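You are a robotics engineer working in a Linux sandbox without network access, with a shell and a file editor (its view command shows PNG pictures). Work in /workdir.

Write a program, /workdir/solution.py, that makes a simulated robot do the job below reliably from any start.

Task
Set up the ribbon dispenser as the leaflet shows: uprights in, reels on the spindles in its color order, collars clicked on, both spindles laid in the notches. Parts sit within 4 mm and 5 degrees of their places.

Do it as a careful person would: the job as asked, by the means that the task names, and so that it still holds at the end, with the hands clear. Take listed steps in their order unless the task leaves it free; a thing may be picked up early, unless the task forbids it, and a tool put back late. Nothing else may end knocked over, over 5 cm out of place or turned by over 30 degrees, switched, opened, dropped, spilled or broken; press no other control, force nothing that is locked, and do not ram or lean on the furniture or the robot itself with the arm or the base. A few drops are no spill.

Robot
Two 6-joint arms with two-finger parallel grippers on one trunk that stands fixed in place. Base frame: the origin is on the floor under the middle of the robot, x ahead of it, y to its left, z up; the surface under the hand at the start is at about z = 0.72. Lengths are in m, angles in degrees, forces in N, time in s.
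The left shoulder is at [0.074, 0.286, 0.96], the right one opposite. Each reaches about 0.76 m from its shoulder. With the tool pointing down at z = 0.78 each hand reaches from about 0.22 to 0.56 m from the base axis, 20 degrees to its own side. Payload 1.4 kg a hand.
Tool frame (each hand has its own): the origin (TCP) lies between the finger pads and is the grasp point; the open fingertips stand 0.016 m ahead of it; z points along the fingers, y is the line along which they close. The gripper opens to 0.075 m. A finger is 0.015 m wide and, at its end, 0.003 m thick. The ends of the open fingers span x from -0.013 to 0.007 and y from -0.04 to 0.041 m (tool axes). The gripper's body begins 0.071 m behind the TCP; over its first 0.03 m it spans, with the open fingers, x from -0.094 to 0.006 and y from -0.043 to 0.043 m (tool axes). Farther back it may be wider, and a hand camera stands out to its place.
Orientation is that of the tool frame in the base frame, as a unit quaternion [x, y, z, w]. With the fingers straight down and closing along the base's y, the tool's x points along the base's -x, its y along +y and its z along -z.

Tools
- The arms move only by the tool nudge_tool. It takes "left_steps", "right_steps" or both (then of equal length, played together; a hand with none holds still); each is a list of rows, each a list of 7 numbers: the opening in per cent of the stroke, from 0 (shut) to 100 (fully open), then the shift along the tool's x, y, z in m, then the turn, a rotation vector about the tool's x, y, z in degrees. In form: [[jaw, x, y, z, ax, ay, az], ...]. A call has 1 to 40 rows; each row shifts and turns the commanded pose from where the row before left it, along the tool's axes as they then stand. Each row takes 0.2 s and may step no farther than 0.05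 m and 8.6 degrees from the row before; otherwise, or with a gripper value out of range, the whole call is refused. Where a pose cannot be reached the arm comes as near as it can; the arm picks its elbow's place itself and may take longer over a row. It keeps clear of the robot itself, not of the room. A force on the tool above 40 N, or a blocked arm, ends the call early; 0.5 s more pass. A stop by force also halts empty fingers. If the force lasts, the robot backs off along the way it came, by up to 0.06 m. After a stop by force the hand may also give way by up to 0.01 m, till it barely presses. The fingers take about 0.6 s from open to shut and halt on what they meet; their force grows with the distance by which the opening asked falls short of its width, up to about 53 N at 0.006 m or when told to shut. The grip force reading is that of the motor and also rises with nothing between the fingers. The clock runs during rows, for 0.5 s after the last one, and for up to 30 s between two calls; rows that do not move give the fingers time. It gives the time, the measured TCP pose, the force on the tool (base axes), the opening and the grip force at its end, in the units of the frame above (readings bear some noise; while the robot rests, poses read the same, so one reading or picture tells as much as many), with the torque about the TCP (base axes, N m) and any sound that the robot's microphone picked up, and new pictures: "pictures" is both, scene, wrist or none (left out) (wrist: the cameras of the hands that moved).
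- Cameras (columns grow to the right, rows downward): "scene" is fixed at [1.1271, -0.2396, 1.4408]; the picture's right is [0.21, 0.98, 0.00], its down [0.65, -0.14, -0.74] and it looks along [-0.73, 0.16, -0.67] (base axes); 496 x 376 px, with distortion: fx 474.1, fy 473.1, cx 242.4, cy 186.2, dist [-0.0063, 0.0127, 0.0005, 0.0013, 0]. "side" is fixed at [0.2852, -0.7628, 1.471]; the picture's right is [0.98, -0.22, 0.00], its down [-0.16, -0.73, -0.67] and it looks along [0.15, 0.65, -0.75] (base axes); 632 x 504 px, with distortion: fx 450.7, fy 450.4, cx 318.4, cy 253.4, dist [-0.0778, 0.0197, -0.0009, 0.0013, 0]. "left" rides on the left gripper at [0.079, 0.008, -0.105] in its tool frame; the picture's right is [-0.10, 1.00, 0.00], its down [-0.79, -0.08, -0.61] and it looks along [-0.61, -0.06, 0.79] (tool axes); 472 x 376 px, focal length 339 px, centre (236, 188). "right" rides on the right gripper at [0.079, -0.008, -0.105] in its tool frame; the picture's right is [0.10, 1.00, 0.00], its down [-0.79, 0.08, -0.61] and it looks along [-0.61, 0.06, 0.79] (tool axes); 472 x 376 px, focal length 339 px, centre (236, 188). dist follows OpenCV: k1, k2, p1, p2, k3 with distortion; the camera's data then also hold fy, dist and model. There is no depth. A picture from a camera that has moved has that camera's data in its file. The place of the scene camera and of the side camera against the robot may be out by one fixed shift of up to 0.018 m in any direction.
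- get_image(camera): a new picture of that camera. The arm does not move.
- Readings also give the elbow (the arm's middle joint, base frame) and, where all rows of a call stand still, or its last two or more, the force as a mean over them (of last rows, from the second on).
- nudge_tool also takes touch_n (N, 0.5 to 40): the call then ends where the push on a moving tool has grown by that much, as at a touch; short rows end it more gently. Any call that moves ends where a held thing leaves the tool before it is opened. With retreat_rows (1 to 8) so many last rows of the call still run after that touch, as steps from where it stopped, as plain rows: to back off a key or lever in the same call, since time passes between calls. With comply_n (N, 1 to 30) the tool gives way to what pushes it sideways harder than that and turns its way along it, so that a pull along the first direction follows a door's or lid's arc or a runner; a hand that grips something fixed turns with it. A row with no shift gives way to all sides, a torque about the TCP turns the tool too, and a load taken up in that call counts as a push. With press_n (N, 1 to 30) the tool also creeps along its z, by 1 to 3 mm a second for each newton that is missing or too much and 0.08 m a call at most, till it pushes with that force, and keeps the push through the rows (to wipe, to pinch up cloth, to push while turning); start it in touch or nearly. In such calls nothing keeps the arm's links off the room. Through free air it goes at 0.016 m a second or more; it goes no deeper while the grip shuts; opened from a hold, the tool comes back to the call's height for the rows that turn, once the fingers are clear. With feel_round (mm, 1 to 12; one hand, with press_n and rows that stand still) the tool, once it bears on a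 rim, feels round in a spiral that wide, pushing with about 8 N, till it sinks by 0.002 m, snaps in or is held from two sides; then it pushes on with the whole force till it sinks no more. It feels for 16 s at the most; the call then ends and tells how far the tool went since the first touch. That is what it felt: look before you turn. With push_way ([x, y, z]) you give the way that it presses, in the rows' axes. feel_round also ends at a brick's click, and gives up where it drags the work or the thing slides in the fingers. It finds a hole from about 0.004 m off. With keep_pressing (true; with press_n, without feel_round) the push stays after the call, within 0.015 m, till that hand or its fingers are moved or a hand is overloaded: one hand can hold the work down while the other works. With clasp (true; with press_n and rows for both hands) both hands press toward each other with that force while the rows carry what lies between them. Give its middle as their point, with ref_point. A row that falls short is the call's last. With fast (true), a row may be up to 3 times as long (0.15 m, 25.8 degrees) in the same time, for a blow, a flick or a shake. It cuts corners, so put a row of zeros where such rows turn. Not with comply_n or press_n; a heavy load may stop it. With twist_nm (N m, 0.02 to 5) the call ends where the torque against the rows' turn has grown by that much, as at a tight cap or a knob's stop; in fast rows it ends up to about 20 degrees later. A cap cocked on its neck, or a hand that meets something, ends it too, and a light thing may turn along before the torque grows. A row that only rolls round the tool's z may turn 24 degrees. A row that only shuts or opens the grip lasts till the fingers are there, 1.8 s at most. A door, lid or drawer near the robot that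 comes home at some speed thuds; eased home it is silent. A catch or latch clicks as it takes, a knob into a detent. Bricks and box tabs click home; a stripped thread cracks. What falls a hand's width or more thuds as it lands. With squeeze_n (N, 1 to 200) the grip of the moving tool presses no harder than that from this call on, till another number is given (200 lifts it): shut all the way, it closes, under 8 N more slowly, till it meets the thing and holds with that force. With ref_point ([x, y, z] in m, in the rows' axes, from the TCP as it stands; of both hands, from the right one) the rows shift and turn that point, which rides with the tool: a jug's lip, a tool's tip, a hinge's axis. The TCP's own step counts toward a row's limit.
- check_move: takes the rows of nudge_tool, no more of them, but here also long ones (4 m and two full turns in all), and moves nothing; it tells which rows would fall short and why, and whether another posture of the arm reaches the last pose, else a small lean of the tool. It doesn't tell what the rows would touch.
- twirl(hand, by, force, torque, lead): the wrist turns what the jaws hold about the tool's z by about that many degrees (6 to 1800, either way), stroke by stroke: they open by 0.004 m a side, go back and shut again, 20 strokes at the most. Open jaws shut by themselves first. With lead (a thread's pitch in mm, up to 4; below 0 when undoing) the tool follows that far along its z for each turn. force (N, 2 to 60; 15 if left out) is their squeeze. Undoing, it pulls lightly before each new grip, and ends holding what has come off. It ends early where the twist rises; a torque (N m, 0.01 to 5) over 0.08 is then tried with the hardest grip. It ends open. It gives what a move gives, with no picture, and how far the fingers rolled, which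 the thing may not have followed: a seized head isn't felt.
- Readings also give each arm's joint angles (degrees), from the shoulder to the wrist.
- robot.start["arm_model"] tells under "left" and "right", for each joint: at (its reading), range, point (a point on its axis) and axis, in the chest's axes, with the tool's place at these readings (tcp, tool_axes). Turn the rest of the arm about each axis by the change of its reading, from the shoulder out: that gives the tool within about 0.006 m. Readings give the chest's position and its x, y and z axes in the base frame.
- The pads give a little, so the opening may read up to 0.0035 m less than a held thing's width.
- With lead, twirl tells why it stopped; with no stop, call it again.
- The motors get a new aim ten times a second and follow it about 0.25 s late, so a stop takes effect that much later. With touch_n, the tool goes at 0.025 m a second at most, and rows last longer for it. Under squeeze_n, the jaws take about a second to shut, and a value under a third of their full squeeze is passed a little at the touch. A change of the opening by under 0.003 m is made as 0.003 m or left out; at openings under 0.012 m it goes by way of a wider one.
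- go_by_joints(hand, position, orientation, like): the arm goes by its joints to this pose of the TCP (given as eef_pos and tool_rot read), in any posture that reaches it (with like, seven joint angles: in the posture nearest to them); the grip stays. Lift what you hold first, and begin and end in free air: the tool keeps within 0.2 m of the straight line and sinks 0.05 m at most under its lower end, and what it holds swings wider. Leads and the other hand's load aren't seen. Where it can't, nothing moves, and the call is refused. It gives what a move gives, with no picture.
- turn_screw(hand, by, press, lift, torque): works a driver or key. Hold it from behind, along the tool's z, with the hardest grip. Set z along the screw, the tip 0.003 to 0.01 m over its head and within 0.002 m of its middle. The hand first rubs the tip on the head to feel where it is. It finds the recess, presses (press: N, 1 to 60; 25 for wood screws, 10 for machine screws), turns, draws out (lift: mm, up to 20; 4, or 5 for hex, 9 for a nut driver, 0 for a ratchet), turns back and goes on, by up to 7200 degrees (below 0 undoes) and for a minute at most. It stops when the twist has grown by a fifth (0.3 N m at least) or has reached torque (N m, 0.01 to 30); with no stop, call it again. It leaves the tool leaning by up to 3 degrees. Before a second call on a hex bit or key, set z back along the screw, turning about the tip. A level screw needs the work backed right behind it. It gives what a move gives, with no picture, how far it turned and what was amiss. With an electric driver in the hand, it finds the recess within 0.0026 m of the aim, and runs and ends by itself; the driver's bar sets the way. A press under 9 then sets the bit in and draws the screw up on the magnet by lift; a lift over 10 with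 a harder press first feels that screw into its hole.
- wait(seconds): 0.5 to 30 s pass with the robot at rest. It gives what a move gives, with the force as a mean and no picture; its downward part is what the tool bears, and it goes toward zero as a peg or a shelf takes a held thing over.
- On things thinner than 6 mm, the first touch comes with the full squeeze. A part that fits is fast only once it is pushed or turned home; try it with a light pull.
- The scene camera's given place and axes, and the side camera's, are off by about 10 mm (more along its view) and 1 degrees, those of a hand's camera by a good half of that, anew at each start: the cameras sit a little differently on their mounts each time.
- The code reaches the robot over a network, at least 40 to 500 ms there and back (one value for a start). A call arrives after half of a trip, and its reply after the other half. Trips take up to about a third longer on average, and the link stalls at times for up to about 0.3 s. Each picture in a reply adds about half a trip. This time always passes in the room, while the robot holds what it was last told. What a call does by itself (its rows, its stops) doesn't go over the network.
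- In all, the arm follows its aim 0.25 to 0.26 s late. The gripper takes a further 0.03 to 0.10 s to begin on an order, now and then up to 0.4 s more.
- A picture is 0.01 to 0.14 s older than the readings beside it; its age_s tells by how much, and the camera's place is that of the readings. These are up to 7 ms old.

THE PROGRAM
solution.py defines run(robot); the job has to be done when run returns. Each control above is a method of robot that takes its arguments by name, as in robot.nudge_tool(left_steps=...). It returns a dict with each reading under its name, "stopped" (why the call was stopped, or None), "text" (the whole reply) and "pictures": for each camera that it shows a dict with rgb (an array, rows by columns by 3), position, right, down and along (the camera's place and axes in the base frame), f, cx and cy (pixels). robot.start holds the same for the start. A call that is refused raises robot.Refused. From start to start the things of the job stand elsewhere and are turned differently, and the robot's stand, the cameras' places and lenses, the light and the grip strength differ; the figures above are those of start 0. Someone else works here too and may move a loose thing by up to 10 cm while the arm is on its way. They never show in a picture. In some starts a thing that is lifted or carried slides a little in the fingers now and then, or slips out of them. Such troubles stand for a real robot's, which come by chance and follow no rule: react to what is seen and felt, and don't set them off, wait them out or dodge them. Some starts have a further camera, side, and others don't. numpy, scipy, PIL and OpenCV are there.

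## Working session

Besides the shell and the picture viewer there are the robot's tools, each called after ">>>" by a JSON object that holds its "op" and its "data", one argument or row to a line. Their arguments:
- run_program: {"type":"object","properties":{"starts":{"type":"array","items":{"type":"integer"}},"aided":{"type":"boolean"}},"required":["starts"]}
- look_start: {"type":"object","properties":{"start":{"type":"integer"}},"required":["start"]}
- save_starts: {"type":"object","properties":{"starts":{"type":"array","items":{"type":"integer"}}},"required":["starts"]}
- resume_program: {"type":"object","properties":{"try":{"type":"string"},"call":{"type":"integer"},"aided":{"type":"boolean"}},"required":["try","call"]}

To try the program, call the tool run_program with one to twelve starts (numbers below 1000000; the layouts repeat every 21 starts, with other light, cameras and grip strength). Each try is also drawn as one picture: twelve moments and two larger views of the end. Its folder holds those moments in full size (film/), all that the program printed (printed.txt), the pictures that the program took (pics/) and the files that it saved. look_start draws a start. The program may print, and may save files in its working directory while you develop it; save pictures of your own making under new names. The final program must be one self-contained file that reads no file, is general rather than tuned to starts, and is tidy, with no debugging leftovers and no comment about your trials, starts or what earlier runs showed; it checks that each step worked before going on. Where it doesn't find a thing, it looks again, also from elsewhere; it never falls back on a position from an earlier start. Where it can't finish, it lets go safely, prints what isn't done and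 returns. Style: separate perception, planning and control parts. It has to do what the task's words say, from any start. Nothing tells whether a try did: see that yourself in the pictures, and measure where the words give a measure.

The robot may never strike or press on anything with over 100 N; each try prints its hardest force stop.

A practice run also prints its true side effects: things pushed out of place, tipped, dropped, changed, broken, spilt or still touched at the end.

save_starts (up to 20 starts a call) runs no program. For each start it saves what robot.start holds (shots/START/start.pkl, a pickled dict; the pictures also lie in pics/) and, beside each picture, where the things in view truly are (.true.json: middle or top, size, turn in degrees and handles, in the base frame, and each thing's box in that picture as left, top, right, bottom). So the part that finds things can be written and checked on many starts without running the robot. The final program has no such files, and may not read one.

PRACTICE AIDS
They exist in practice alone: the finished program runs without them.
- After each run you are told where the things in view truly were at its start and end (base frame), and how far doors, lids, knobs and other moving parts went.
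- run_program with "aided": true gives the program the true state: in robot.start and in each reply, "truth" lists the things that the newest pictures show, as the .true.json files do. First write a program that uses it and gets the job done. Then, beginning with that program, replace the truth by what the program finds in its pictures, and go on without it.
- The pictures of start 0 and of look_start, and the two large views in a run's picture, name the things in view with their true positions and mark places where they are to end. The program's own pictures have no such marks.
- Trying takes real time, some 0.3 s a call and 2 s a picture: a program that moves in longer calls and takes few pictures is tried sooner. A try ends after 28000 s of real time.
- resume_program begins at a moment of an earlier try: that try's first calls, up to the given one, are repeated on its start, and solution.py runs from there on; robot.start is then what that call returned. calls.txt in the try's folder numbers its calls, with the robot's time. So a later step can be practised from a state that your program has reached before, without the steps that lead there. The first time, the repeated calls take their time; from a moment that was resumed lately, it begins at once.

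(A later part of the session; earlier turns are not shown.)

```bash
cd /workdir && cat src/d_world.py src/g_control.py src/h_job.py src/dev.py
```

```text
# ======================================================================================================================
# Perception: what is known of the room
# ======================================================================================================================

class Room:
    """The space that is taken by the robot's trunk and by whatever stands on the table and is not of the kit."""

    CELL = 0.01
    CORNER = np.array([-0.1, -0.85, TABLE])
    CELLS = (115, 171, 50)

    def __init__(self):
        self.points = self.CORNER + self.CELL * np.stack(np.indices(self.CELLS, np.float32), axis=-1)
        self.bare = np.zeros(self.CELLS[:2], bool)
        self.set_heights(np.zeros(self.CELLS[:2]))

    def set_heights(self, heights):
        taken = self.points[..., 2] - TABLE < heights[..., None]
        self.distances = ndimage.distance_transform_edt(~taken) * self.CELL - self.CELL / 2 if taken.any() else 1.0
        for low, high in TRUNK:
            outside = np.maximum(np.maximum(low - self.points, self.points - high), 0)
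            self.distances = np.minimum(self.distances, norm(outside))

    def distance(self, points):
        cells = np.moveaxis((points - self.CORNER) / self.CELL, -1, 0)
        return ndimage.map_coordinates(self.distances, cells, order=1, mode="nearest")


class World:
    """The arms, the cameras and the parts, kept up to date from readings and pictures."""

    # The share of a part's edges that has to be found for it to count as seen.
    LEAST_SHARE = {"reel": 0.62, "base": 0.62, "stand": 0.6, "upright": 0.5, "collar": 0.55, "spindle": 0.55}

    def __init__(self, start):
        self.estimate = Estimate()
        self.arms = [Arm(hand, start, self.estimate) for hand in HANDS]
        self.fixed_cameras = {name: Placed(self.estimate, given_pose(picture), spread(12, 1.2))
                              for name, picture in start["pictures"].items() if name not in HANDS}
        self.things = []
        self.room = Room()

    def add(self, name, shape, pose, sigmas):
        self.things.append(Thing(self.estimate, name, shape, pose, sigmas))
        return self.things[-1]

    def all(self, kind):
        return [thing for thing in self.things if thing.shape.kind == kind]

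    def other(self, arm):
        return self.arms[arm is self.arms[0]]

    def read(self, reply):
        """Take in a reply's readings; returns its pictures as views."""
        if "left_eef_pos" in reply:
            for arm in self.arms:
                arm.read(reply)
        cameras = {**self.fixed_cameras, **dict(zip(HANDS, self.arms))}
        return [View(picture, cameras[name], self.arms) for name, picture in (reply.get("pictures") or {}).items()]

    def screens(self, eye, point, radius, but=()):
        """The solids of the parts that may stand between an eye and a ball."""
        sight, solids = point - eye, [np.zeros((0, 14, 4))]
        for thing in self.things:
            way = thing.middle() - eye
            along = np.clip(way @ sight / (sight @ sight), 0, 1)
            if thing not in but and norm(way - along * sight) < thing.shape.radius + along * radius:
                solids.append(thing.solids())
        return np.concatenate(solids)

    def fit(self, view, thing, slack=0.0):
        """Fit a part to a view, near where it is expected; slack is a covariance by which it may have moved."""
        pose, camera = thing.pose(), view.pose()
        jacobian = adjoint(inverse(pose)) @ (thing.jacobian() - view.jacobian())
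        screens = self.screens(camera[:3, 3], thing.middle(), thing.shape.radius, [thing]) @ camera
        cov = jacobian @ self.estimate.cov @ jacobian.T + slack
        return EdgeFit(view, thing.shape, inverse(camera) @ pose, cov, screens), jacobian

    def track(self, view, thing, slacks=()):
        """Update a part from a view. True if it shows there, False if it should but does not, None if it can't."""
        middle = transform(inverse(view.pose()), thing.middle())
        if angle_between(middle, Z) - np.arcsin(min(1.0, thing.shape.radius / norm(middle))) > 42 * DEG:
            return None
        fit, jacobian = self.fit(view, thing)
        if fit.amount < 22:
            return None
        least, moved = self.LEAST_SHARE[thing.shape.kind], 0.0
        for slack in slacks:
            if fit.share < 0.88 or fit.surprise() > 3:
                wider, _ = self.fit(view, thing, slack)
                if wider.amount >= 22 and wider.share > fit.share + (0.06 if fit.surprise() <= 3 else -0.03):
                    fit, moved = wider, slack
        if fit.share < least or fit.surprise() > 5:
            return False
        thing.loosen(moved)
        self.estimate.update(jacobian, *fit.measurement())
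        return True

    def observe(self, view, watched=None):
        """Update all parts from a view. Those watched come with ways in which they may have moved, and come last."""
        watched, eye = watched or {}, view.pose()[:3, 3]
        landmarks = [thing for thing in self.things if thing.shape.kind in ("reel", "base", "stand")
                     and thing.parent is None and thing not in watched]
        landmarks.sort(key=lambda thing: norm(thing.middle() - eye))
        seen = {thing: self.track(view, thing, [table_slack(thing, 3, 2)]) for thing in landmarks}
        seen.update({thing: self.track(view, thing, slacks) for thing, slacks in watched.items()})
        return seen


def slack_about(thing, frame, mm, degrees):
    """The covariance, in a part's frame, of a motion that is given in another frame."""
    lever = adjoint(inverse(thing.pose()) @ frame)
    return lever @ np.diag(spread(mm, degrees) ** 2) @ lever.T


def table_slack(thing, mm, degrees):
    """The covariance of a part that may have slid on the table."""
    return slack_about(thing, shift(thing.middle()), [mm, mm, 0], [0, 0, degrees])


# ======================================================================================================================
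# Control
# ======================================================================================================================

class Stopped(Failure):
    """The robot ended a move early."""


class Hand:
    """Drives one arm and its gripper. Poses are true ones; trim is what the command adds to them against friction."""

    STIFFNESS = np.array([100, 100, 100, 50, 20, 20])

    def __init__(self, robot, world, arm):
        self.robot, self.world, self.arm = robot, world, arm
        self.command, self.opening, self.trim = arm.stance.tool, STROKE, np.eye(4)
        self.heard = ""

    def send(self, poses, look=False, **options):
        """Command one pose a row, as the motors would read it; returns the hand camera's view if it is to look."""
        rows = []
        for pose in poses + poses[-1:] * look:
            step, self.command = twist_between(self.command, pose), pose
            rows.append([100 * self.opening / STROKE] + (step / spread(1 / MM, 1)).tolist())
        for first in range(0, len(rows), 40):
            pictures = "wrist" if look and first + 40 >= len(rows) else "none"
            reply = self.robot.nudge_tool(**{self.arm.hand + "_steps": rows[first:first + 40]}, pictures=pictures, **options)
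            views = self.world.read(reply)
            self.heard += reply["text"] if "click" in reply["text"] else ""
            if reply["stopped"] or "out of reach" in reply["text"]:
                self.command, self.trim = self.arm.stance.tool, np.eye(4)
                raise Stopped(reply["stopped"] or "a pose was out of reach")
        return views[0] if look else None

    def follow(self, path, step, look):
        """Go along a dense path of poses, gently off and on, by at most `step` a row."""
        turned = np.arccos(np.clip((np.sum(path[1:, :3, :3] * path[:-1, :3, :3], axis=(1, 2)) - 1) / 2, -1, 1))
        effort = np.maximum(norm(np.diff(path[:, :3, 3], axis=0)), turned * 0.27) / step
        effort = np.r_[0, np.cumsum(effort + 1e-9)]
        count = np.arange(int(effort[-1]) + (3 if effort[-1] > 1 else 1)) + 1
        speeds = np.minimum(np.minimum(count / 2, count[::-1] / 3), 1)
        poses = []
        for place in np.interp(np.cumsum(speeds) / speeds.sum() * effort[-1], effort, np.arange(len(path))):
            index = min(int(place), len(path) - 2)
            poses.append(path[index] @ from_twist((place - index) * twist_between(path[index], path[index + 1])))
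        return self.send(poses, look)

    def travel(self, tool, opening=None, look=False):
        """Go to a pose by a way that touches nothing."""
        model, opening = self.arm.model, self.opening if opening is None else opening
        route = plan_route(self.world, self.arm, self.posture_for(tool), max(opening, self.arm.stance.opening))
        postures = np.concatenate([np.linspace(a, b, 30) for a, b in zip(route, route[1:])])
        first = np.nan_to_num(model.solve(self.command) - route[0])
        postures += np.linspace(first, self.arm.reading_for(tool) - route[-1], len(postures))
        self.opening, self.trim = opening, np.eye(4)
        return self.follow(np.r_[[self.command], model.tool(postures)], 0.03, look)

    def posture_for(self, tool):
        posture = self.arm.model.solve(tool)
        if leeway(self.arm, posture) < -4 * DEG:
            raise Failure(f"the {self.arm.hand} hand does not reach")
        return posture

    def command_for(self, tool, force=None):
        """The command that holds the tool at a pose while it pushes with a force."""
        self.posture_for(tool @ self.trim)
        posture = self.arm.reading_for(tool @ self.trim, self.arm.stance.slack)
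        if force is not None:
            frames = self.arm.model.frames(posture)
            axes = np.einsum("jab,jb->ja", frames[:6, :3, :3], self.arm.model.axes)
            posture = posture + np.cross(axes, frames[6, :3, 3] - frames[:6, :3, 3]) @ force / self.STIFFNESS
        return self.arm.model.tool(posture)

    def glide(self, tool, step=0.012, look=False, force=None):
        """Go straight to a pose."""
        return self.follow(np.array([self.command, self.command_for(tool, force)]), step, look)

    def learn(self, tool, point):
        """Trim the command by what a point of the tool lacks of its place in a pose; returns how much that was."""
        lever = shift(point)
        error = twist_between(self.arm.pose() @ lever, tool @ lever)
        trim = twist_between(lever, self.trim @ lever) + error * [0.85, 0.85, 0.85, 0.5, 0.5, 0.5]
        self.trim = lever @ from_twist(np.clip(trim, -spread(10, 2), spread(10, 2))) @ inverse(lever)
        return norm(error[:3])

    def settle(self, tool, point=0 * Z, tolerance=1 * MM, tries=4):
        """Go straight to a pose, and correct till a point of the tool is in its place."""
        for _ in range(tries):
            self.glide(tool)
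            if self.learn(tool, point) < tolerance:
                return

    def set_opening(self, opening, squeeze=200, look=False):
        self.opening = opening
        return self.send([self.command] * 2, look, squeeze_n=squeeze)

    def park(self):
        if norm((self.arm.stance.posture - PARKED) * JOINT_LEVERS) > 0.04:
            self.travel(self.arm.model.tool(PARKED))


# ======================================================================================================================
# Handling parts
# ======================================================================================================================

class Worker:
    """Looks at parts, picks them up and puts them in place."""

    def __init__(self, robot):
        self.robot, self.world = robot, World(robot.start)
        self.hands = {arm: Hand(robot, self.world, arm) for arm in self.world.arms}

    def picture(self, camera):
        return self.world.read(self.robot.get_image(camera=camera))[0]

    def slacks(self, thing):
        """The ways in which a part may have moved unseen, from the lesser to the greater."""
        if thing.parent in self.hands:
            return [slack_about(thing, thing.parent.pose(), [mm, 0.2, mm], [0.5, 1.5 * mm, 0.5]) for mm in (1.5, 5)]
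        if thing.parent:
            return [np.diag(np.square(size * thing.sigmas)) for size in (1, 3)]
        return [table_slack(thing, 3, 2), table_slack(thing, 12, 8)]

    def watch(self, view, *things):
        """Update the world from a view; tells for each of the given parts whether it showed."""
        seen = self.world.observe(view, {thing: self.slacks(thing) for thing in things})
        return [seen[thing] for thing in things]

    def pick(self, thing, move):
        arm, grip = move.arm, thing.grip
        hand = self.hands[arm]

        def tool():
            return thing.pose() @ move.symmetry @ move.grasp

        self.hands[self.world.other(arm)].park()
        chain = [thing.parent, thing] if thing.parent else [thing]
        sightings = [self.watch(hand.travel(way_out(tool(), 0.06), grip.opening(GRASP_GAP), look=True), *chain)[-1]]
        sightings.append(self.watch(hand.glide(way_out(tool(), 0.03), look=True), *chain)[-1])
        if True not in sightings:
            print(f"the {thing.name} is not where it was")
        hand.learn(way_out(tool(), 0.03), 0 * Z)
        hand.settle(way_out(tool(), 0.008), tries=1)
        hand.settle(tool(), tries=3)
        hand.set_opening(0.0, grip.squeeze)
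        if abs(arm.stance.opening - grip.width + 1.5 * MM) > 4 * MM:
            raise Failure(f"the fingers did not close on the {thing.name}")
        offset = twist_between(arm.pose(), tool()) * [1, 0, 1, 0, 1, 0]
        thing.place(from_twist(offset) @ inverse(move.grasp), spread(0.3, 0.4), arm)
        thing.loosen(slack_about(thing, arm.pose(), [0.8, 0, 0.8], [0, 1, 0]))
        self.watch(hand.glide(shift(0.04 * Z) @ arm.pose(), 0.008, look=True), thing)

    def present(self, thing, goal, lead):
        """Carry a held part to just over its goal. Returns the tool's pose as a function of the part's height."""
        arm, hand = thing.parent, self.hands[thing.parent]
        scores = rate_grasps(self.world, arm, thing, goal, inverse(thing.local)[None])[0]
        if not np.isfinite(scores.max()):
            raise Failure(f"the {thing.name} cannot be put in its place as it is held")
        symmetry = thing.shape.symmetries[scores.argmax()]

        def tool(height):
            return shift(height * Z) @ goal.pose() @ symmetry @ inverse(thing.local)

        chain = [thing]
        parent = goal.parent
        while parent:
            chain.insert(0, parent)
            parent = parent.parent
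        self.watch(hand.travel(tool(goal.entry + 0.02), look=True), *chain)
        return tool, chain

    def release(self, thing, goal, sigmas):
        arm, hand = thing.parent, self.hands[thing.parent]
        hand.set_opening(thing.grip.opening(goal.gap))
        thing.place(goal.local, sigmas, goal.parent)
        return hand.glide(way_out(arm.pose(), 0.06), look=True)




# ---- dev hooks ----
import pickle, time, traceback, os
np.set_printoptions(precision=1, suppress=True, linewidth=200)
LOG = open(os.environ.get('DEVLOG', 'dev.txt'), 'w', buffering=1)
def log(*a): print(*a, file=LOG)
class Spy:
    def __init__(s, robot):
        s.r = robot; s.start = robot.start; s.Refused = robot.Refused; s.n = 0; s.truth = robot.start.get('truth'); s.t0 = time.time(); s.spent = 0
        s.f = open(os.environ.get('DEVPKL', 'calls.pkl'), 'wb'); s.dump('start', {}, robot.start)
    def dump(s, name, k, r):
        r = dict(r); r['pictures'] = {c: dict(p, rgb=cv2.imencode('.png', p['rgb'], [cv2.IMWRITE_PNG_COMPRESSION, 1])[1]) for c, p in (r.get('pictures') or {}).items()}
        pickle.dump((name, k, r), s.f); s.f.flush()
    def __getattr__(s, name):
        def call(**k):
            t = time.time(); r = getattr(s.r, name)(**k); s.spent += time.time() - t; s.n += 1; s.dump(name, k, r); s.truth = r.get('truth', s.truth)
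            h = k.get('hand') or ('left' if 'left_steps' in k else 'right')
            if 'clock' in r:
                known = ('left', 'right', 'chest', 'clock', 'truth')
                extra = [l for l in r['text'].split('\n') if l and not l.startswith(known)]
                log('#%d' % s.n, 't%.0f' % r['clock'], h[0], name[:2], len(k.get(h + '_steps', ())), np.array(r[h + '_eef_pos']) * 1e3, 'F', np.array(r[h + '_ft_force']), 'w%.1f' % (r[h + '_width'] * 1e3), 'g%.0f' % r[h + '_grip_force'], 'PIC' if r.get('pictures') else '', *[e[:200] for e in extra])
            else: log('#%d' % s.n, name, k)
            return r
        return call
SPY = None
def wrap(cls, name, after=None, before=None):
    f = getattr(cls, name) if cls else globals()[name]
    def g(*a, **k):
        if before: before(*a, **k)
        t = time.time(); r = f(*a, **k)
        if after: after(r, time.time() - t, *a, **k)
        return r
    if cls: setattr(cls, name, g)
    else: globals()[name] = g
FITS = []; OVER = open(os.environ.get('DEVFIT', 'fits.pkl'), 'wb')
wrap(World, 'fit', lambda r, dt, *a: FITS.append(r[0]))
def true_error(thing):
    c = [t for t in SPY.truth or [] if t['name'].endswith(thing.shape.kind)]
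    if not c: return ''
    t = min(c, key=lambda t: norm(t['centre'] - thing.middle())); d = (thing.middle() - t['centre']) * 1e3
    return 'err%s tilt%d/%.0f' % (d, t['tilt'], angle_between(thing.pose()[:3, 2], Z) / DEG) if norm(d) < 40 else ''
def _tb(w, view, thing, *a): FITS.clear(); thing._was = thing.middle(), thing.pose()
def _ta(r, dt, w, view, thing, slacks=()):
    if r is None: return
    f = max(FITS, key=lambda f: f.share)
    pickle.dump((getattr(view, 'n', -1), getattr(view, 'cam', ''), thing.name, r, f.pixels), OVER); OVER.flush()
    mv = (thing.middle() - thing._was[0]) * 1e3
    if len(slacks) != 1 or not r or norm(mv) > 2: log('    see', thing.name, r, ' '.join('%.2f(%.1f)' % (f.share, f.surprise()) for f in FITS), 'n%d' % f.amount, 'moved', mv, '%.1fd' % (angle_between(thing.pose()[:3, 2], thing._was[1][:3, 2]) / DEG), true_error(thing))
wrap(World, 'track', _ta, _tb)
def _rd(r, dt, w, reply):
    for v, c in zip(r, reply.get('pictures') or {}): v.n, v.cam = SPY.n, c
wrap(World, 'read', _rd)
def pitch_of(g): return np.arctan2(g[0, 2], -g[2, 2]) / DEG
wrap(None, 'plan_move', lambda m, dt, w, thing, goal, *a: log('  PLAN', thing.name, 'at', thing.middle() * 1e3, '%.2f' % m.score, '%.1fs' % dt, *((m.arm.hand, 'pitch %.0f' % pitch_of(m.grasp), 'h%.0f' % (m.grasp[2, 3] * 1e3), 'direct' if m.goal is goal else m.goal.pose()[:3, 3] * 1e3) if m.arm else ())))
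wrap(None, 'plan_route', lambda r, dt, *a: log('  route', len(r), '%.1fs' % dt, r[-1] / DEG) if dt > 1 or len(r) > 4 else 0)
wrap(Hand, 'learn', None, lambda h, tool, p: log('      lack', (transform(tool, p) - transform(h.arm.pose(), p)) * 1e3))
def print(*a, file=None, _p=print):
    _p(*a, file=file)
    if file is None: _p('PRINT', *a, file=LOG)
_run = globals().get('run')
def run(robot):
    global SPY
    SPY = Spy(robot)
    try: (globals().get('main') or _run)(SPY)
    except Exception: log("\n".join(l for l in traceback.format_exc().splitlines()[-16:] if "^^" not in l)); print('CRASH', traceback.format_exc().splitlines()[-1])
    log('END calls', SPY.n, 'real %.0f' % (time.time() - SPY.t0), 'in calls %.0f' % SPY.spent)
```

```bash
cd /workdir && cat src/f_plan.py exp/init.py exp/e5.py build.sh tools/fake.py tools/pv.py
```

```text
# ======================================================================================================================
# Planning
# ======================================================================================================================

TRAVEL_ROOM = 0.02
GRASP_GAP = 8.5 * MM
GOOD_ENOUGH = -0.6
PARKED = np.array([-12, -12, 88, 72, 90, 0]) * DEG
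# About how far the hand moves for a radian of each joint.
JOINT_LEVERS = np.array([0.4, 0.4, 0.35, 0.22, 0.17, 0.09])


class Clearance:
    """Tells how much room an arm has in given postures; alone, neither its load nor the other arm counts."""

    def __init__(self, world, arm, opening, ignored=(), alone=False):
        self.model, self.room = arm.model, world.room
        balls = arm.model.balls(opening)
        on_tool, fingers = balls[:, 0] == 6, (balls[:, 0] == 6) & (balls[:, 3] > -0.03)
        balls[:, 4] += np.where(on_tool, np.where(fingers, 0, 2 * MM), 8 * MM)
        held = [thing for thing in world.things if thing.rests_on(arm)]
        for thing in () if alone else held:
            skin = transform(inverse(arm.pose()) @ thing.pose(), thing.shape.skin[::1 + len(held) // 4])
            balls = np.r_[balls, np.c_[np.full(len(skin), 6), skin, np.full(len(skin), 2 * MM)]]
        self.balls = balls
        self.own_pairs = (balls[:, 0] == 6) & ((balls[:, 4] > 0.02) | (np.arange(len(balls)) % 12 == 0)), balls[:, 0] <= 2
        self.table_bonus = np.where(np.pad(fingers, (0, len(balls) - len(fingers))), 4 * MM, 0)
        self.bodies = [(thing.middle(), thing.shape.radius, thing.solids()) for thing in world.things
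                       if thing not in held and thing not in ignored]
        other = world.other(arm)
        other_balls = other.model.balls(other.stance.opening)
        other_balls = np.r_[other_balls[other_balls[:, 4] > 0.02], other_balls[other_balls[:, 4] <= 0.02][::3]]
        other_frames, _ = other.true_frames(PARKED if alone else other.stance.posture, 0.0)
        self.other = place_balls(other_frames, other_balls), other_balls[:, 4] + 0.012

    def __call__(self, postures):
        parts = [self.measure(postures[first:first + 200]) for first in range(0, len(postures), 200)]
        return np.concatenate(parts + [np.zeros(0)])

    def measure(self, postures):
        centres, radii = place_balls(self.model.frames(postures), self.balls), self.balls[:, 4]
        distances = np.minimum(self.room.distance(centres), centres[..., 2] - TABLE + self.table_bonus)
        reach = radii + TRAVEL_ROOM + 5 * MM
        for middle, radius, solids in self.bodies:
            near = cdist(centres.reshape(-1, 3), [middle]).reshape(distances.shape) < radius + reach
            beyond = centres[near] @ solids[..., :3].reshape(-1, 3).T + solids[..., 3].ravel()
            distances[near] = np.minimum(distances[near], beyond.reshape(-1, *solids.shape[:2]).max(2).min(1))
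        other, other_radii = self.other
        near = np.all((centres > other.min(axis=0) - 0.13) & (centres < other.max(axis=0) + 0.13), axis=-1)
        distances[near] = np.minimum(distances[near], (cdist(centres[near], other) - other_radii).min(axis=1))
        tool, links = self.own_pairs
        own = norm(centres[:, tool][:, :, None] - centres[:, links][:, None]).min(axis=(1, 2)) - 0.06
        return np.minimum(np.minimum((distances - radii)[:, self.balls[:, 0] >= 2].min(axis=1), own), TRAVEL_ROOM + 5 * MM)


class Goal:
    """Where a part is to go: a pose on a parent (or in the room), which it enters from `entry` above.

    There the fingers open by `gap` a side; liking is added to the score of each of the part's grasps.
    """

    def __init__(self, parent, local, entry=0.0, gap=GRASP_GAP, liking=0.0):
        self.parent, self.local, self.entry, self.gap = parent, local, entry, gap
        self.liking = np.reshape(liking, (-1, 1))

    def pose(self):
        return self.parent.pose() @ self.local if self.parent else self.local


def way_out(tools, distance):
    """Tool poses drawn back from a grasp: along the fingers and upward."""
    return shift(unit(0.6 * Z - tools[..., :3, 2]) * distance) @ tools


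def leeway(arm, postures):
    return np.minimum(arm.model.leeway(postures), arm.model.leeway(postures - arm.zero_errors()))


def rate(arm, clearance, stations):
    """How well an arm can take each tool pose of stations[0] and those that go with it; minus infinity if not at all."""
    postures = np.array([arm.model.solve(tools) for tools in stations])
    spare = leeway(arm, postures).min(axis=0)
    room = np.where(spare > 0, 1.0, -1.0)
    for station in postures:
        left = room > 1.5 * MM
        room[left] = np.minimum(room[left], clearance(station[left]))
    twisted = np.sum(((np.nan_to_num(postures[0][..., 4:]) - [np.pi / 2, 0]) / [70 * DEG, 150 * DEG]) ** 2, axis=-1)
    score = -(1 - np.minimum(spare / (18 * DEG), 1)) ** 2 - 2 * (1 - np.minimum(room / (6 * MM), 1)) ** 2 - 0.3 * twisted
    return np.where(room > 1.5 * MM, score, -np.inf)


def rate_grasps(world, arm, thing, goal, grasps):
    """Scores of holding a part at a goal, to take it from there or to put it there, by grasp and symmetry."""
    tools = goal.pose() @ thing.shape.symmetries @ grasps[:, None]
    load = [other for other in world.things if other.rests_on(thing)]
    clearance = Clearance(world, arm, thing.grip.opening(goal.gap), load, alone=True)
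    return rate(arm, clearance, [tools, way_out(tools, 0.03), way_out(tools, 0.06), shift((goal.entry + 0.02) * Z) @ tools])


class Move:
    """One carry of a part: by which arm, in which grasp, turned by which symmetry, and to which goal."""

    def __init__(self, score=-np.inf, arm=None, grasp=None, symmetry=None, goal=None):
        self.score, self.arm, self.grasp, self.symmetry, self.goal = score, arm, grasp, symmetry, goal


def best_carry(world, thing, known, goal):
    """The best carry between a goal and the place whose scores (by arm, grasp and symmetry) are known."""
    best = Move()
    for arm, scores in known.items():
        usable = np.flatnonzero(scores.max(axis=1) > best.score)
        if len(usable):
            ends = rate_grasps(world, arm, thing, goal, thing.grip.grasps[usable]).max(axis=1)
            totals = scores[usable] + ends[:, None]
            grasp, symmetry = np.unravel_index(totals.argmax(), totals.shape)
            if totals.max() > best.score:
                best = Move(totals.max(), arm, thing.grip.grasps[usable[grasp]], thing.shape.symmetries[symmetry], goal)
    return best


def plan_move(world, thing, goal, stopovers):
    """The next carry that brings a part toward a goal: straight there, or to a stopover where it is grasped anew."""
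    here = Goal(None, thing.pose(), entry=0.02)
    starts = {arm: rate_grasps(world, arm, thing, here, thing.grip.grasps) for arm in world.arms}
    best = best_carry(world, thing, {arm: scores + goal.liking for arm, scores in starts.items()}, goal)
    if best.score > GOOD_ENOUGH or not any(np.isfinite(scores).any() for scores in starts.values()):
        return best
    ends = {arm: rate_grasps(world, arm, thing, goal, thing.grip.grasps) + goal.liking for arm in world.arms}
    ceiling = sum(max(scores.max() for scores in side.values()) for side in (starts, ends)) + GOOD_ENOUGH
    for stopover in stopovers:
        if best.score > ceiling - 0.15:
            break
        first = best_carry(world, thing, starts, stopover)
        if first.score + GOOD_ENOUGH > best.score:
            first.score += best_carry(world, thing, ends, stopover).score + GOOD_ENOUGH
            best = max(best, first, key=lambda move: move.score)
    return best


def lying_pose(shape, point, yaw):
    """The pose of a part that lies on the table with its middle over a point."""
    pose = shift([point[0], point[1], TABLE]) @ turn(Z, yaw)
    if shape is SPINDLE:
        height = HEAD_RADIUS * np.cos(SPINDLE_SLANT) - (shape.middle[2] - ROD_START) * np.sin(SPINDLE_SLANT)
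        return pose @ shift(height * Z) @ turn(Y, np.pi / 2 + SPINDLE_SLANT) @ shift(-shape.middle)
    return pose


def table_room(world, ignored):
    """For each cell of the table, how far it is from the nearest part and from where the table is not bare."""
    cells = world.room.points[:, :, 0]
    room = ndimage.distance_transform_edt(world.room.bare) * Room.CELL
    for thing in world.things:
        if not thing.rests_on(ignored):
            solids = thing.solids()
            level = np.dstack([cells[..., :2], np.full(cells.shape[:2], thing.middle()[2]), np.ones(cells.shape[:2])])
            room = np.minimum(room, np.einsum("xyk,sfk->xysf", level, solids).max(axis=3).min(axis=2))
    return room


def free_places(world, thing):
    """Free places on the table where a part can be set down, those that both arms reach well first."""
    cells, room = world.room.points[:, :, 0], table_room(world, thing)
    reaches = np.array([norm(cells[..., :2] - arm.model.root[:2]) for arm in world.arms])
    merit = 3 * np.minimum(room, thing.shape.radius + 0.02) - np.abs(reaches - 0.4).max(axis=0)
    merit[(room < thing.grip.width / 2 + 0.012) | (cells[..., 0] < 0.24)] = -np.inf
    for _ in range(14):
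        point = cells[np.unravel_index(merit.argmax(), merit.shape)]
        if not np.isfinite(merit.max()):
            return
        merit[norm(cells - point) < 0.05] = -np.inf
        for yaw in degrees_from(0, 330, 30) if thing.shape is SPINDLE else [0.0]:
            pose = lying_pose(thing.shape, point, yaw)
            outline = (transform(pose, thing.shape.skin) - Room.CORNER)[:, :2] / Room.CELL
            if ndimage.map_coordinates(room, outline.T, order=1).min() > 0.01:
                yield Goal(None, pose, entry=0.01)


def plan_route(world, arm, goal, opening):
    """Postures by which an arm gets from where it is to a goal posture, touching nothing."""
    model, clearance = arm.model, Clearance(world, arm, opening)
    start = model.solve(arm.pose())
    ends = np.array([start if np.isfinite(start).all() else arm.stance.posture + arm.zero_errors(), goal])
    end_room = clearance(ends) - 1.5 * MM

    def free(postures):
        away = cdist(postures * JOINT_LEVERS, ends * JOINT_LEVERS)
        return clearance(postures) >= np.minimum((end_room + 0.15 * away).min(axis=1), TRAVEL_ROOM)

    def passable(first, second):
        return free(np.linspace(first, second, int(norm((second - first) * JOINT_LEVERS) / 0.01) + 3)[1:-1]).all()

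    if passable(*ends):
        return ends
    dice = np.random.default_rng(0)
    raised = np.concatenate([model.solve(shift(height * Z) @ model.tool(ends)) for height in (0.04, 0.09, 0.15, 0.22)]
                            + [model.solve(way_out(model.tool(ends), distance)) for distance in (0.04, 0.1)]
                            + [ends - np.array([0, angle, 0, 0, 0, 0]) for angle in degrees_from(10, 40, 15)])
    for count, scatter in ((40, 12 * DEG), (150, 28 * DEG)):
        shares = np.clip(dice.random((count, 1)) + 0.25 * dice.standard_normal((count, 6)), 0, 1)
        nodes = ends[0] + shares * (ends[1] - ends[0]) + scatter * dice.standard_normal((count, 6))
        nodes[:, 1] -= dice.random(count) * 35 * DEG
        nodes = np.r_[raised, nodes]
        nodes = nodes[leeway(arm, nodes) > 0]
        nodes = np.r_[ends, nodes[free(nodes)]]
        lengths = cdist(nodes * JOINT_LEVERS, nodes * JOINT_LEVERS) + 0.02
        checked = np.zeros(lengths.shape, bool)
        for _ in range(6 * count):
            previous = dijkstra(lengths, indices=1, return_predecessors=True)[1]
            route = [0]
            while route[-1] not in (1, -9999):
                route.append(previous[route[-1]])
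            if route[-1] != 1:
                break
            for a, b in zip(route, route[1:]):
                if not checked[a, b] and not passable(nodes[a], nodes[b]):
                    lengths[a, b] = lengths[b, a] = 0
                    break
                checked[a, b] = checked[b, a] = True
            else:
                return nodes[route]
    raise Failure(f"the {arm.hand} arm finds no free way")


def plan_look(world, arm, point, distance, elevation, former=(), subjects=()):
    """A tool pose from which a hand's camera sees a point from about this distance and elevation, and from another
    side than the former eyes did; None if there is none."""
    dice, count = np.random.default_rng(len(former)), 2500
    bearing = np.arctan2(*(point - arm.model.root)[[1, 0]])
    tools = (turn(Z, bearing) @ turn(Y, dice.uniform(95, 205, count) * DEG) @ turn(X, dice.uniform(-55, 55, count) * DEG)
             @ turn(Z, dice.uniform(-100, 100, count) * DEG))
    ranges = distance * np.exp(dice.uniform(-0.1, 0.8, count))
    sights = tools[:, :3, :3] @ arm.mount[:3, :3] @ unit(np.array([0, -0.27, 1]))
    eyes = point - sights * ranges[:, None]
    tools[:, :3, 3] = eyes - tools[:, :3, :3] @ arm.mount[:3, 3]
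    postures = arm.model.solve(tools)
    costs = np.log(ranges / distance) + ((np.arcsin(-sights[:, 2]) - elevation) / (35 * DEG)) ** 2
    costs += 0.6 * norm((postures - arm.stance.posture) * JOINT_LEVERS)
    for eye in former:
        costs += np.exp(-(angle_between(sights, point - eye) / (35 * DEG)) ** 2)
    order = [index for index in np.argsort(costs) if leeway(arm, postures[index]) > 5 * DEG][:300]
    clearance = Clearance(world, arm, arm.stance.opening)
    centres, radii = clearance.other
    for index, room in zip(order, clearance(postures[order])):
        line = np.linspace(eyes[index], point - 0.04 * sights[index], 12)
        if (room > TRAVEL_ROOM and (cdist(line, centres) > radii).all()
                and not hidden(eyes[index], point[None], world.screens(eyes[index], point, 0.0, subjects))[0]):
            return tools[index]
    return None


def tpose(t): return shift(t['centre'])@turn(Z,t['yaw']*DEG)@turn(X,t['tilt']*DEG)@shift(-t['size'][2]/2*Z)
def init(robot):
    w=Worker(robot);W=w.world
    views=W.read(robot.start)
    for a in W.arms:
        h=w.hands[a]
        r=robot.go_by_joints(hand=a.hand,position=robot.start[a.hand+'_eef_pos'],orientation=robot.start[a.hand+'_tool_rot'],like=robot.start[a.hand+'_joint angles']);W.read(r)
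    names=iter(COLOUR_ORDER[1]+COLOUR_ORDER[0]);SH={'base':BASE,'upright':UPRIGHT,'spindle':SPINDLE,'reel':REEL,'collar':COLLAR}
    T={}
    for t in robot.start['truth']:
        k=t['name'].split()[-1];n=next(names) if k=='reel' else k+str(len(W.all(k)))
        T[n]=W.add(n,WHITE_REEL if n=='white' else SH[k],tpose(t),spread(.3,.2));T[n].loosen(table_slack(T[n],.3,.3))
    for i,x in enumerate((.425,.545)):T['stand%d'%i]=W.add('stand%d'%i,STAND,shift([x,.245,TABLE]),spread([1,1,.2],[.1,.1,1]))
    T['collar1']=W.add('collar1',COLLAR,shift([.375,.03,TABLE]),spread([10,10,.2],.1))
    W.add('rack',RACK,shift((T['upright0'].middle()+T['upright1'].middle())/2*[1,1,0]+TABLE*Z)@turn(Z,-92*DEG),spread(.1,.1))
    P=W.room.points[:,:,0];W.room.bare=(P[...,0]>.22)&(P[...,0]<.68)&(abs(P[...,1])<.3)
    W.room.set_heights(.25*(((P[...,0]>.72)&(abs(P[...,1])<.3))|((P[...,0]>.42)&(P[...,1]<-.33))))
    for a in W.arms:
        h=w.hands[a];w.hands[W.other(a)].park()
        for q in ([35,10,85,75,90,20],[20,25,70,70,70,-40],[10,0,100,70,110,60]): views.append(h.travel(a.model.tool(np.array(q)*DEG),look=True))
        find_mount(a,[v for v in views if v.camera is a])
    for v in views:
        if v.stance: v.camera.fade_drift(.2)
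        W.observe(v)
    return w,W,T
def insert(w,thing,goal,force,lead=0*Z):
    arm=thing.parent;hand=w.hands[arm]
    tool,chain=w.present(thing,goal,lead)
    point=lambda:transform(thing.local,lead)
    height=lambda:(transform(thing.pose(),lead)-transform(goal.pose(),lead))*1e3
    w.watch(hand.glide(tool(goal.entry+.008),look=True),*chain);hand.learn(tool(goal.entry+.008),point())
    hand.settle(tool(goal.entry+.005),point(),tries=1);hand.settle(tool(goal.entry+.003),point(),.5*MM,3)
    hand.glide(tool(goal.entry-.006),.003);log('  HEIGHT',height())
    for r in (1,2,3,4):
        if height()[2]<goal.entry*1e3-3.5:break
        hand.send([hand.command_for(shift(r*MM*turn(Z,a)[:3,0])@tool(goal.entry-.006)) for a in degrees_from(0,360,30)]);log('  HEIGHT ring',r,height())
    hand.glide(tool(0),.004);log('  HEIGHT',height())
    for f in force:
        hand.glide(tool(0),.004,force=-f*Z);log('  HEIGHT f',f,height(),'dq',(arm.model.solve(hand.command)-arm.stance.posture)/DEG,'turn',twist_between(tool(0),arm.pose())[3:]/DEG)
    w.watch(hand.glide(tool(0),.004,look=True),*chain);log('  HEIGHT',height())
    return chain
def fetch(w,thing,goal):
    for _ in range(3):
        m=plan_move(w.world,thing,goal,free_places(w.world,thing));w.pick(thing,m)
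        if m.goal is goal:return
        tool,ch=w.present(thing,m.goal,0*Z);h=w.hands[m.arm];h.settle(tool(.006),tries=1);h.glide(tool(-.001),.004)
        v=w.release(thing,m.goal,spread(.2,.2));thing.loosen(table_slack(thing,2,2));w.watch(v,thing)
def main(robot):
    w,W,T=init(robot);base=T['base0']
    for u,s in ((T['upright1'],1),(T['upright0'],-1)):
        g=Goal(base,shift([s*SLOT_OFFSET,0,BASE_HEIGHT-TENON_HEIGHT])@turn(Z,np.pi/2),TENON_HEIGHT)
        fetch(w,u,g);ch=insert(w,u,g,(5,10,20));w.watch(w.release(u,g,spread(.5,1)),*ch)
    sp=T['spindle0'];st=T['stand0'];g=Goal(st,shift((STAND_HEIGHT-STUB_LENGTH)*Z),STUB_LENGTH)
    fetch(w,sp,g);ch=insert(w,sp,g,(4,));w.watch(w.release(sp,g,spread(.5,.5)),*ch)
    for i,c in enumerate(COLOUR_ORDER[0]):
        r=T[c];g=Goal(sp,shift((SPINDLE_LENGTH-.04)*Z),.04,liking=[-((pitch_of(x)-40)/50)**2 for x in r.grip.grasps])
        fetch(w,r,g);tool,ch=w.present(r,g,0*Z);h=w.hands[r.parent];h.settle(tool(.046),tries=2);h.glide(tool(-.02),.008)
        g.local=shift((ROD_START+i*REEL_HEIGHT)*Z);w.watch(w.release(r,g,spread([1.5,1.5,.5],.5)),*ch)
    c=T['collar0'];g=Goal(sp,shift((ROD_END-0*COLLAR_HEIGHT-.003)*Z),SPINDLE_LENGTH-ROD_END+.003)
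    fetch(w,c,g);ch=insert(w,c,g,(5,10,15,20,25));w.watch(w.release(c,g,spread([.5,.5,2],1)),*ch)
#!/bin/bash
# build.sh [final | extra files...]
cd /workdir
if [ "$1" = final ]; then cat src/[a-j]_*.py | sed -e :a -e '/^\n*$/{$d;N;ba' -e '}' > solution.py; else cat src/[a-j]_*.py src/dev.py "$@" > solution.py; fi
python3 -m py_compile solution.py && wc -l solution.py
"""fake.py RUN [N]: runs solution.py on recorded replies (first N), then on ideal kinematics with blank pictures"""
import os;os.environ['OPENBLAS_NUM_THREADS']='1'
import sys,pickle,cv2,numpy as np,runpy
from scipy.spatial.transform import Rotation
def calls(run,decode=True):
    f=open(run+'/calls.pkl','rb')
    while 1:
        try:n,k,r=pickle.load(f)
        except Exception:return
        if decode:
            for p in r['pictures'].values():p['rgb']=cv2.imdecode(p['rgb'],1)
        yield n,k,r
class End(BaseException):pass
class Fake:
    class Refused(Exception):pass
    def __init__(s,run,G,n=1e9,stop=False):
        s.it=calls(run);s.start=next(s.it)[2];s.last=dict(s.start);s.G=G;s.left=n;s.stop=stop
        s.cmd={h:G['Stance'](h,s.start,0).tool for h in G['HANDS']};s.k={h:G['Kinematics'](h,s.start) for h in G['HANDS']}
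    def __getattr__(s,name):
        def call(**k):
            G=s.G;hs=[h for h in G['HANDS'] if h+'_steps' in k]
            for h in hs:
                for r in k[h+'_steps']:
                    assert np.linalg.norm(r[1:4])<=.05 and np.linalg.norm(r[4:])<=8.6 and 0<=r[0]<=100,r
                    s.cmd[h]=s.cmd[h]@G['from_twist'](np.r_[r[1:4],np.radians(r[4:])])
            s.left-=1;c=next(s.it,None) if s.left>=0 else None
            if c and c[0]==name and set(c[1])==set(k) and c[1].get('pictures')==k.get('pictures') and c[1].get('camera')==k.get('camera'): s.last.update(c[2]);return c[2]
            if s.left>=0: G['log']('=== REPLAY ENDS')
            if s.stop: raise End
            s.left=-1;r=dict(s.last,stopped=None,text='',pictures={})
            for h in hs:
                T=s.cmd[h];r[h+'_eef_pos']=list(T[:3,3]);r[h+'_tool_rot']=list(Rotation.from_matrix(T[:3,:3]).as_quat());r[h+'_joint angles']=list(np.insert(np.degrees(s.k[h].solve(T)),2,0))
                j=k[h+'_steps'][-1][0]
                if j>0:r[h+'_width']=j*.00075
                elif 'squeeze_n' in k:r[h+'_width']=max(0,r[h+'_width']-.018)
            for c in hs if k.get('pictures')=='wrist' else [k['camera']] if 'camera' in k else []: r['pictures'][c]=dict(s.start['pictures'][c],rgb=s.start['pictures'][c]['rgb']*int(G['SPY'].n<12))
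            s.last=r;return r
        return call
def load():
    os.makedirs('/tmp/fk',exist_ok=True);os.chdir('/tmp/fk');G={'__name__':'sol'};exec(compile(open('/workdir/solution.py').read(),'/workdir/solution.py','exec'),G);return G
if __name__=='__main__':
    run=os.path.abspath(sys.argv[1]);G=load();f=Fake(run,G,int(sys.argv[2]) if len(sys.argv)>2 else 1e9,bool(os.environ.get('STOP')))
    try:G['run'](f)
    except End:pass
"""pv.py RUN 'n1,n2|a-b' COLS SCALE : pictures of calls with the fits drawn (green seen, red not)"""
import sys;sys.path.insert(0,'/workdir/tools')
from fake import *
from mont import mont
run=sys.argv[1];sel=set()
for p in sys.argv[2].split(','):
    a=list(map(int,p.split('-')));sel|=set(range(a[0],a[-1]+1))
cols,sc=int(sys.argv[3]),float(sys.argv[4]);F=[];f=open(os.environ.get('FITS',run+'/fits.pkl'),'rb')
while 1:
    try:F.append(pickle.load(f))
    except Exception:break
ims=[];lab=[]
for i,(n,k,r) in enumerate(calls(run,False)):
    if i in sel:
        for c,p in r['pictures'].items():
            im=cv2.imdecode(p['rgb'],1)[...,::-1];s=sc*472/im.shape[1];im=cv2.resize(im,None,fx=s,fy=s,interpolation=cv2.INTER_CUBIC);im=(255*(im/255.)**.8).astype(np.uint8)
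            for j,cc,name,ok,px in F:
                if j==i and cc==c and not os.environ.get('RAW'):
                    for u,v in (px+.5)*s:
                        im[max(0,int(v)):int(v)+1+(sc>1.3),max(0,int(u)):int(u)+1+(sc>1.3)]=(0,255,0) if ok else (0,0,255)
            ims.append(im[:int(376*sc)]);lab.append(f'{i} {c}')
cv2.imwrite('/workdir/v/a.jpg',mont(ims,cols,lab),[cv2.IMWRITE_JPEG_QUALITY,95,cv2.IMWRITE_JPEG_SAMPLING_FACTOR,cv2.IMWRITE_JPEG_SAMPLING_FACTOR_444])
```

```bash
cd /workdir && cat tools/mont.py tools/truth.py tools/dv.py tools/t11.py; ls shots/3/ shots/3/pics runs; python3 tools/mont.py v/a.jpg 2 1.5 shots/3/pics/*.png
```

```text
import sys,cv2,numpy as np
def mont(imgs,cols,labels=None):
    h=max(i.shape[0] for i in imgs);w=max(i.shape[1] for i in imgs)
    rows=(len(imgs)+cols-1)//cols
    M=np.zeros((rows*h,cols*w,3),np.uint8)
    for k,i in enumerate(imgs):
        r,c=divmod(k,cols);M[r*h:r*h+i.shape[0],c*w:c*w+i.shape[1]]=i
        if labels: cv2.putText(M,str(labels[k]),(c*w+4,r*h+16),0,0.5,(0,255,255),1)
    return M
if __name__=='__main__':
    out=sys.argv[1];cols=int(sys.argv[2]);sc=float(sys.argv[3]);fs=sys.argv[4:]
    imgs=[cv2.resize(cv2.imread(f),None,fx=sc,fy=sc,interpolation=cv2.INTER_CUBIC if sc>1 else cv2.INTER_AREA) for f in fs]
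    cv2.imwrite(out,mont(imgs,cols,[f[-28:] for f in fs]))
import json,glob,pickle,os
def things(s):
    out={}
    for f in glob.glob(f'/workdir/shots/{s}/pics/*.true.json'):
        d=json.load(open(f))
        for t in d['things']:
            out[(t['name'],tuple(t.get('centre',t.get('top',[]))))]=t
    return list(out.values())
if __name__=='__main__':
  for s in range(40):
    if not os.path.exists(f'/workdir/shots/{s}'):continue
    T=things(s); st=pickle.load(open(f'/workdir/shots/{s}/start.pkl','rb'))
    print('==',s,list(st['pictures']),st['chest position'],st['pictures']['scene']['position'],{c:p['rgb'].shape[:2] for c,p in st['pictures'].items()},st['pictures']['left']['f'])
    r=[t for t in T if t['name']=='satin reel']
    print('  reels',len(r),' '.join('(%.2f,%.2f)'%tuple(t['centre'][:2])+('T%d'%t['tilt'] if t['tilt'] else '') for t in r))
    print('  ',' | '.join('%s %s y%d t%d'%(t['name'].split()[-1],t['centre'],t['yaw'],t['tilt']) for t in sorted(T,key=lambda t:t['name']) if t['name']!='satin reel'))
import os;os.environ['OPENBLAS_NUM_THREADS']='1'
import sys,glob,pickle,time
sys.path.insert(0,'/workdir/tools')
from mont import mont
def load(parts='abcdefghij',subst={}):
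    g={}
    for f in sorted(glob.glob('/workdir/src/[%s]_*.py'%parts)):exec(compile(open(f).read(),f,'exec'),g)
    return g
G=load();globals().update({k:v for k,v in G.items() if not k.startswith('__')})
np.set_printoptions(precision=2,suppress=True,linewidth=170)
def overlay(view,items,sc=2,mask=False):
    im=view.rgb[...,::-1].copy()
    if mask: im[view.open==0]//=2
    im=cv2.resize(im,None,fx=sc,fy=sc,interpolation=cv2.INTER_CUBIC)
    for shape,rel,col in items:
        eye=inverse(rel)[:3,3];e=shape.edges(eye)[:,:3];e=e[~hidden(eye,e,shape.solids)]
        for u,v in (view.project(transform(rel,e))+0.5)*sc:
            if 1<=u<im.shape[1]-1 and 1<=v<im.shape[0]-1: im[int(v-.5):int(v+1.5),int(u-.5):int(u+1.5)]=col
    return im
from dv import *
from fake import calls
np.set_printoptions(precision=1)
C=list(calls(sys.argv[1],False));st=C[0][2];cmd={h:Stance(h,st,0).tool for h in HANDS};K={h:Kinematics(h,st) for h in HANDS};R=[]
sel=eval(sys.argv[2])
for i,(n,k,r) in enumerate(C):
    for h in HANDS:
        if h+'_steps' in k:
            c0=cmd[h]
            for row in k[h+'_steps']:cmd[h]=cmd[h]@from_twist(np.r_[row[1:4],np.radians(row[4:])])
            s=Stance(h,r,0);qc=K[h].solve(cmd[h])
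            if i in sel:print(i,h[0],len(k[h+'_steps']),'dcmd',(cmd[h]-c0)[:3,3]*1e3,'err',(s.tool-cmd[h])[:3,3]*1e3,'dqc',(qc-K[h].solve(c0))/DEG,'q-qc',(s.posture-qc)/DEG,'F',s.force)
runs:
003_start9
004_start0
005_start20
005_start4
006_start11
006_start20
006_start3
006_start8
007_start3
008_start3
009_start3

shots/3/:
pics
start.pkl

shots/3/pics:
000_left.json
000_left.png
000_left.true.json
000_right.json
000_right.png
000_right.true.json
000_scene.json
000_scene.png
000_scene.true.json
000_side.json
000_side.png
000_side.true.json
```

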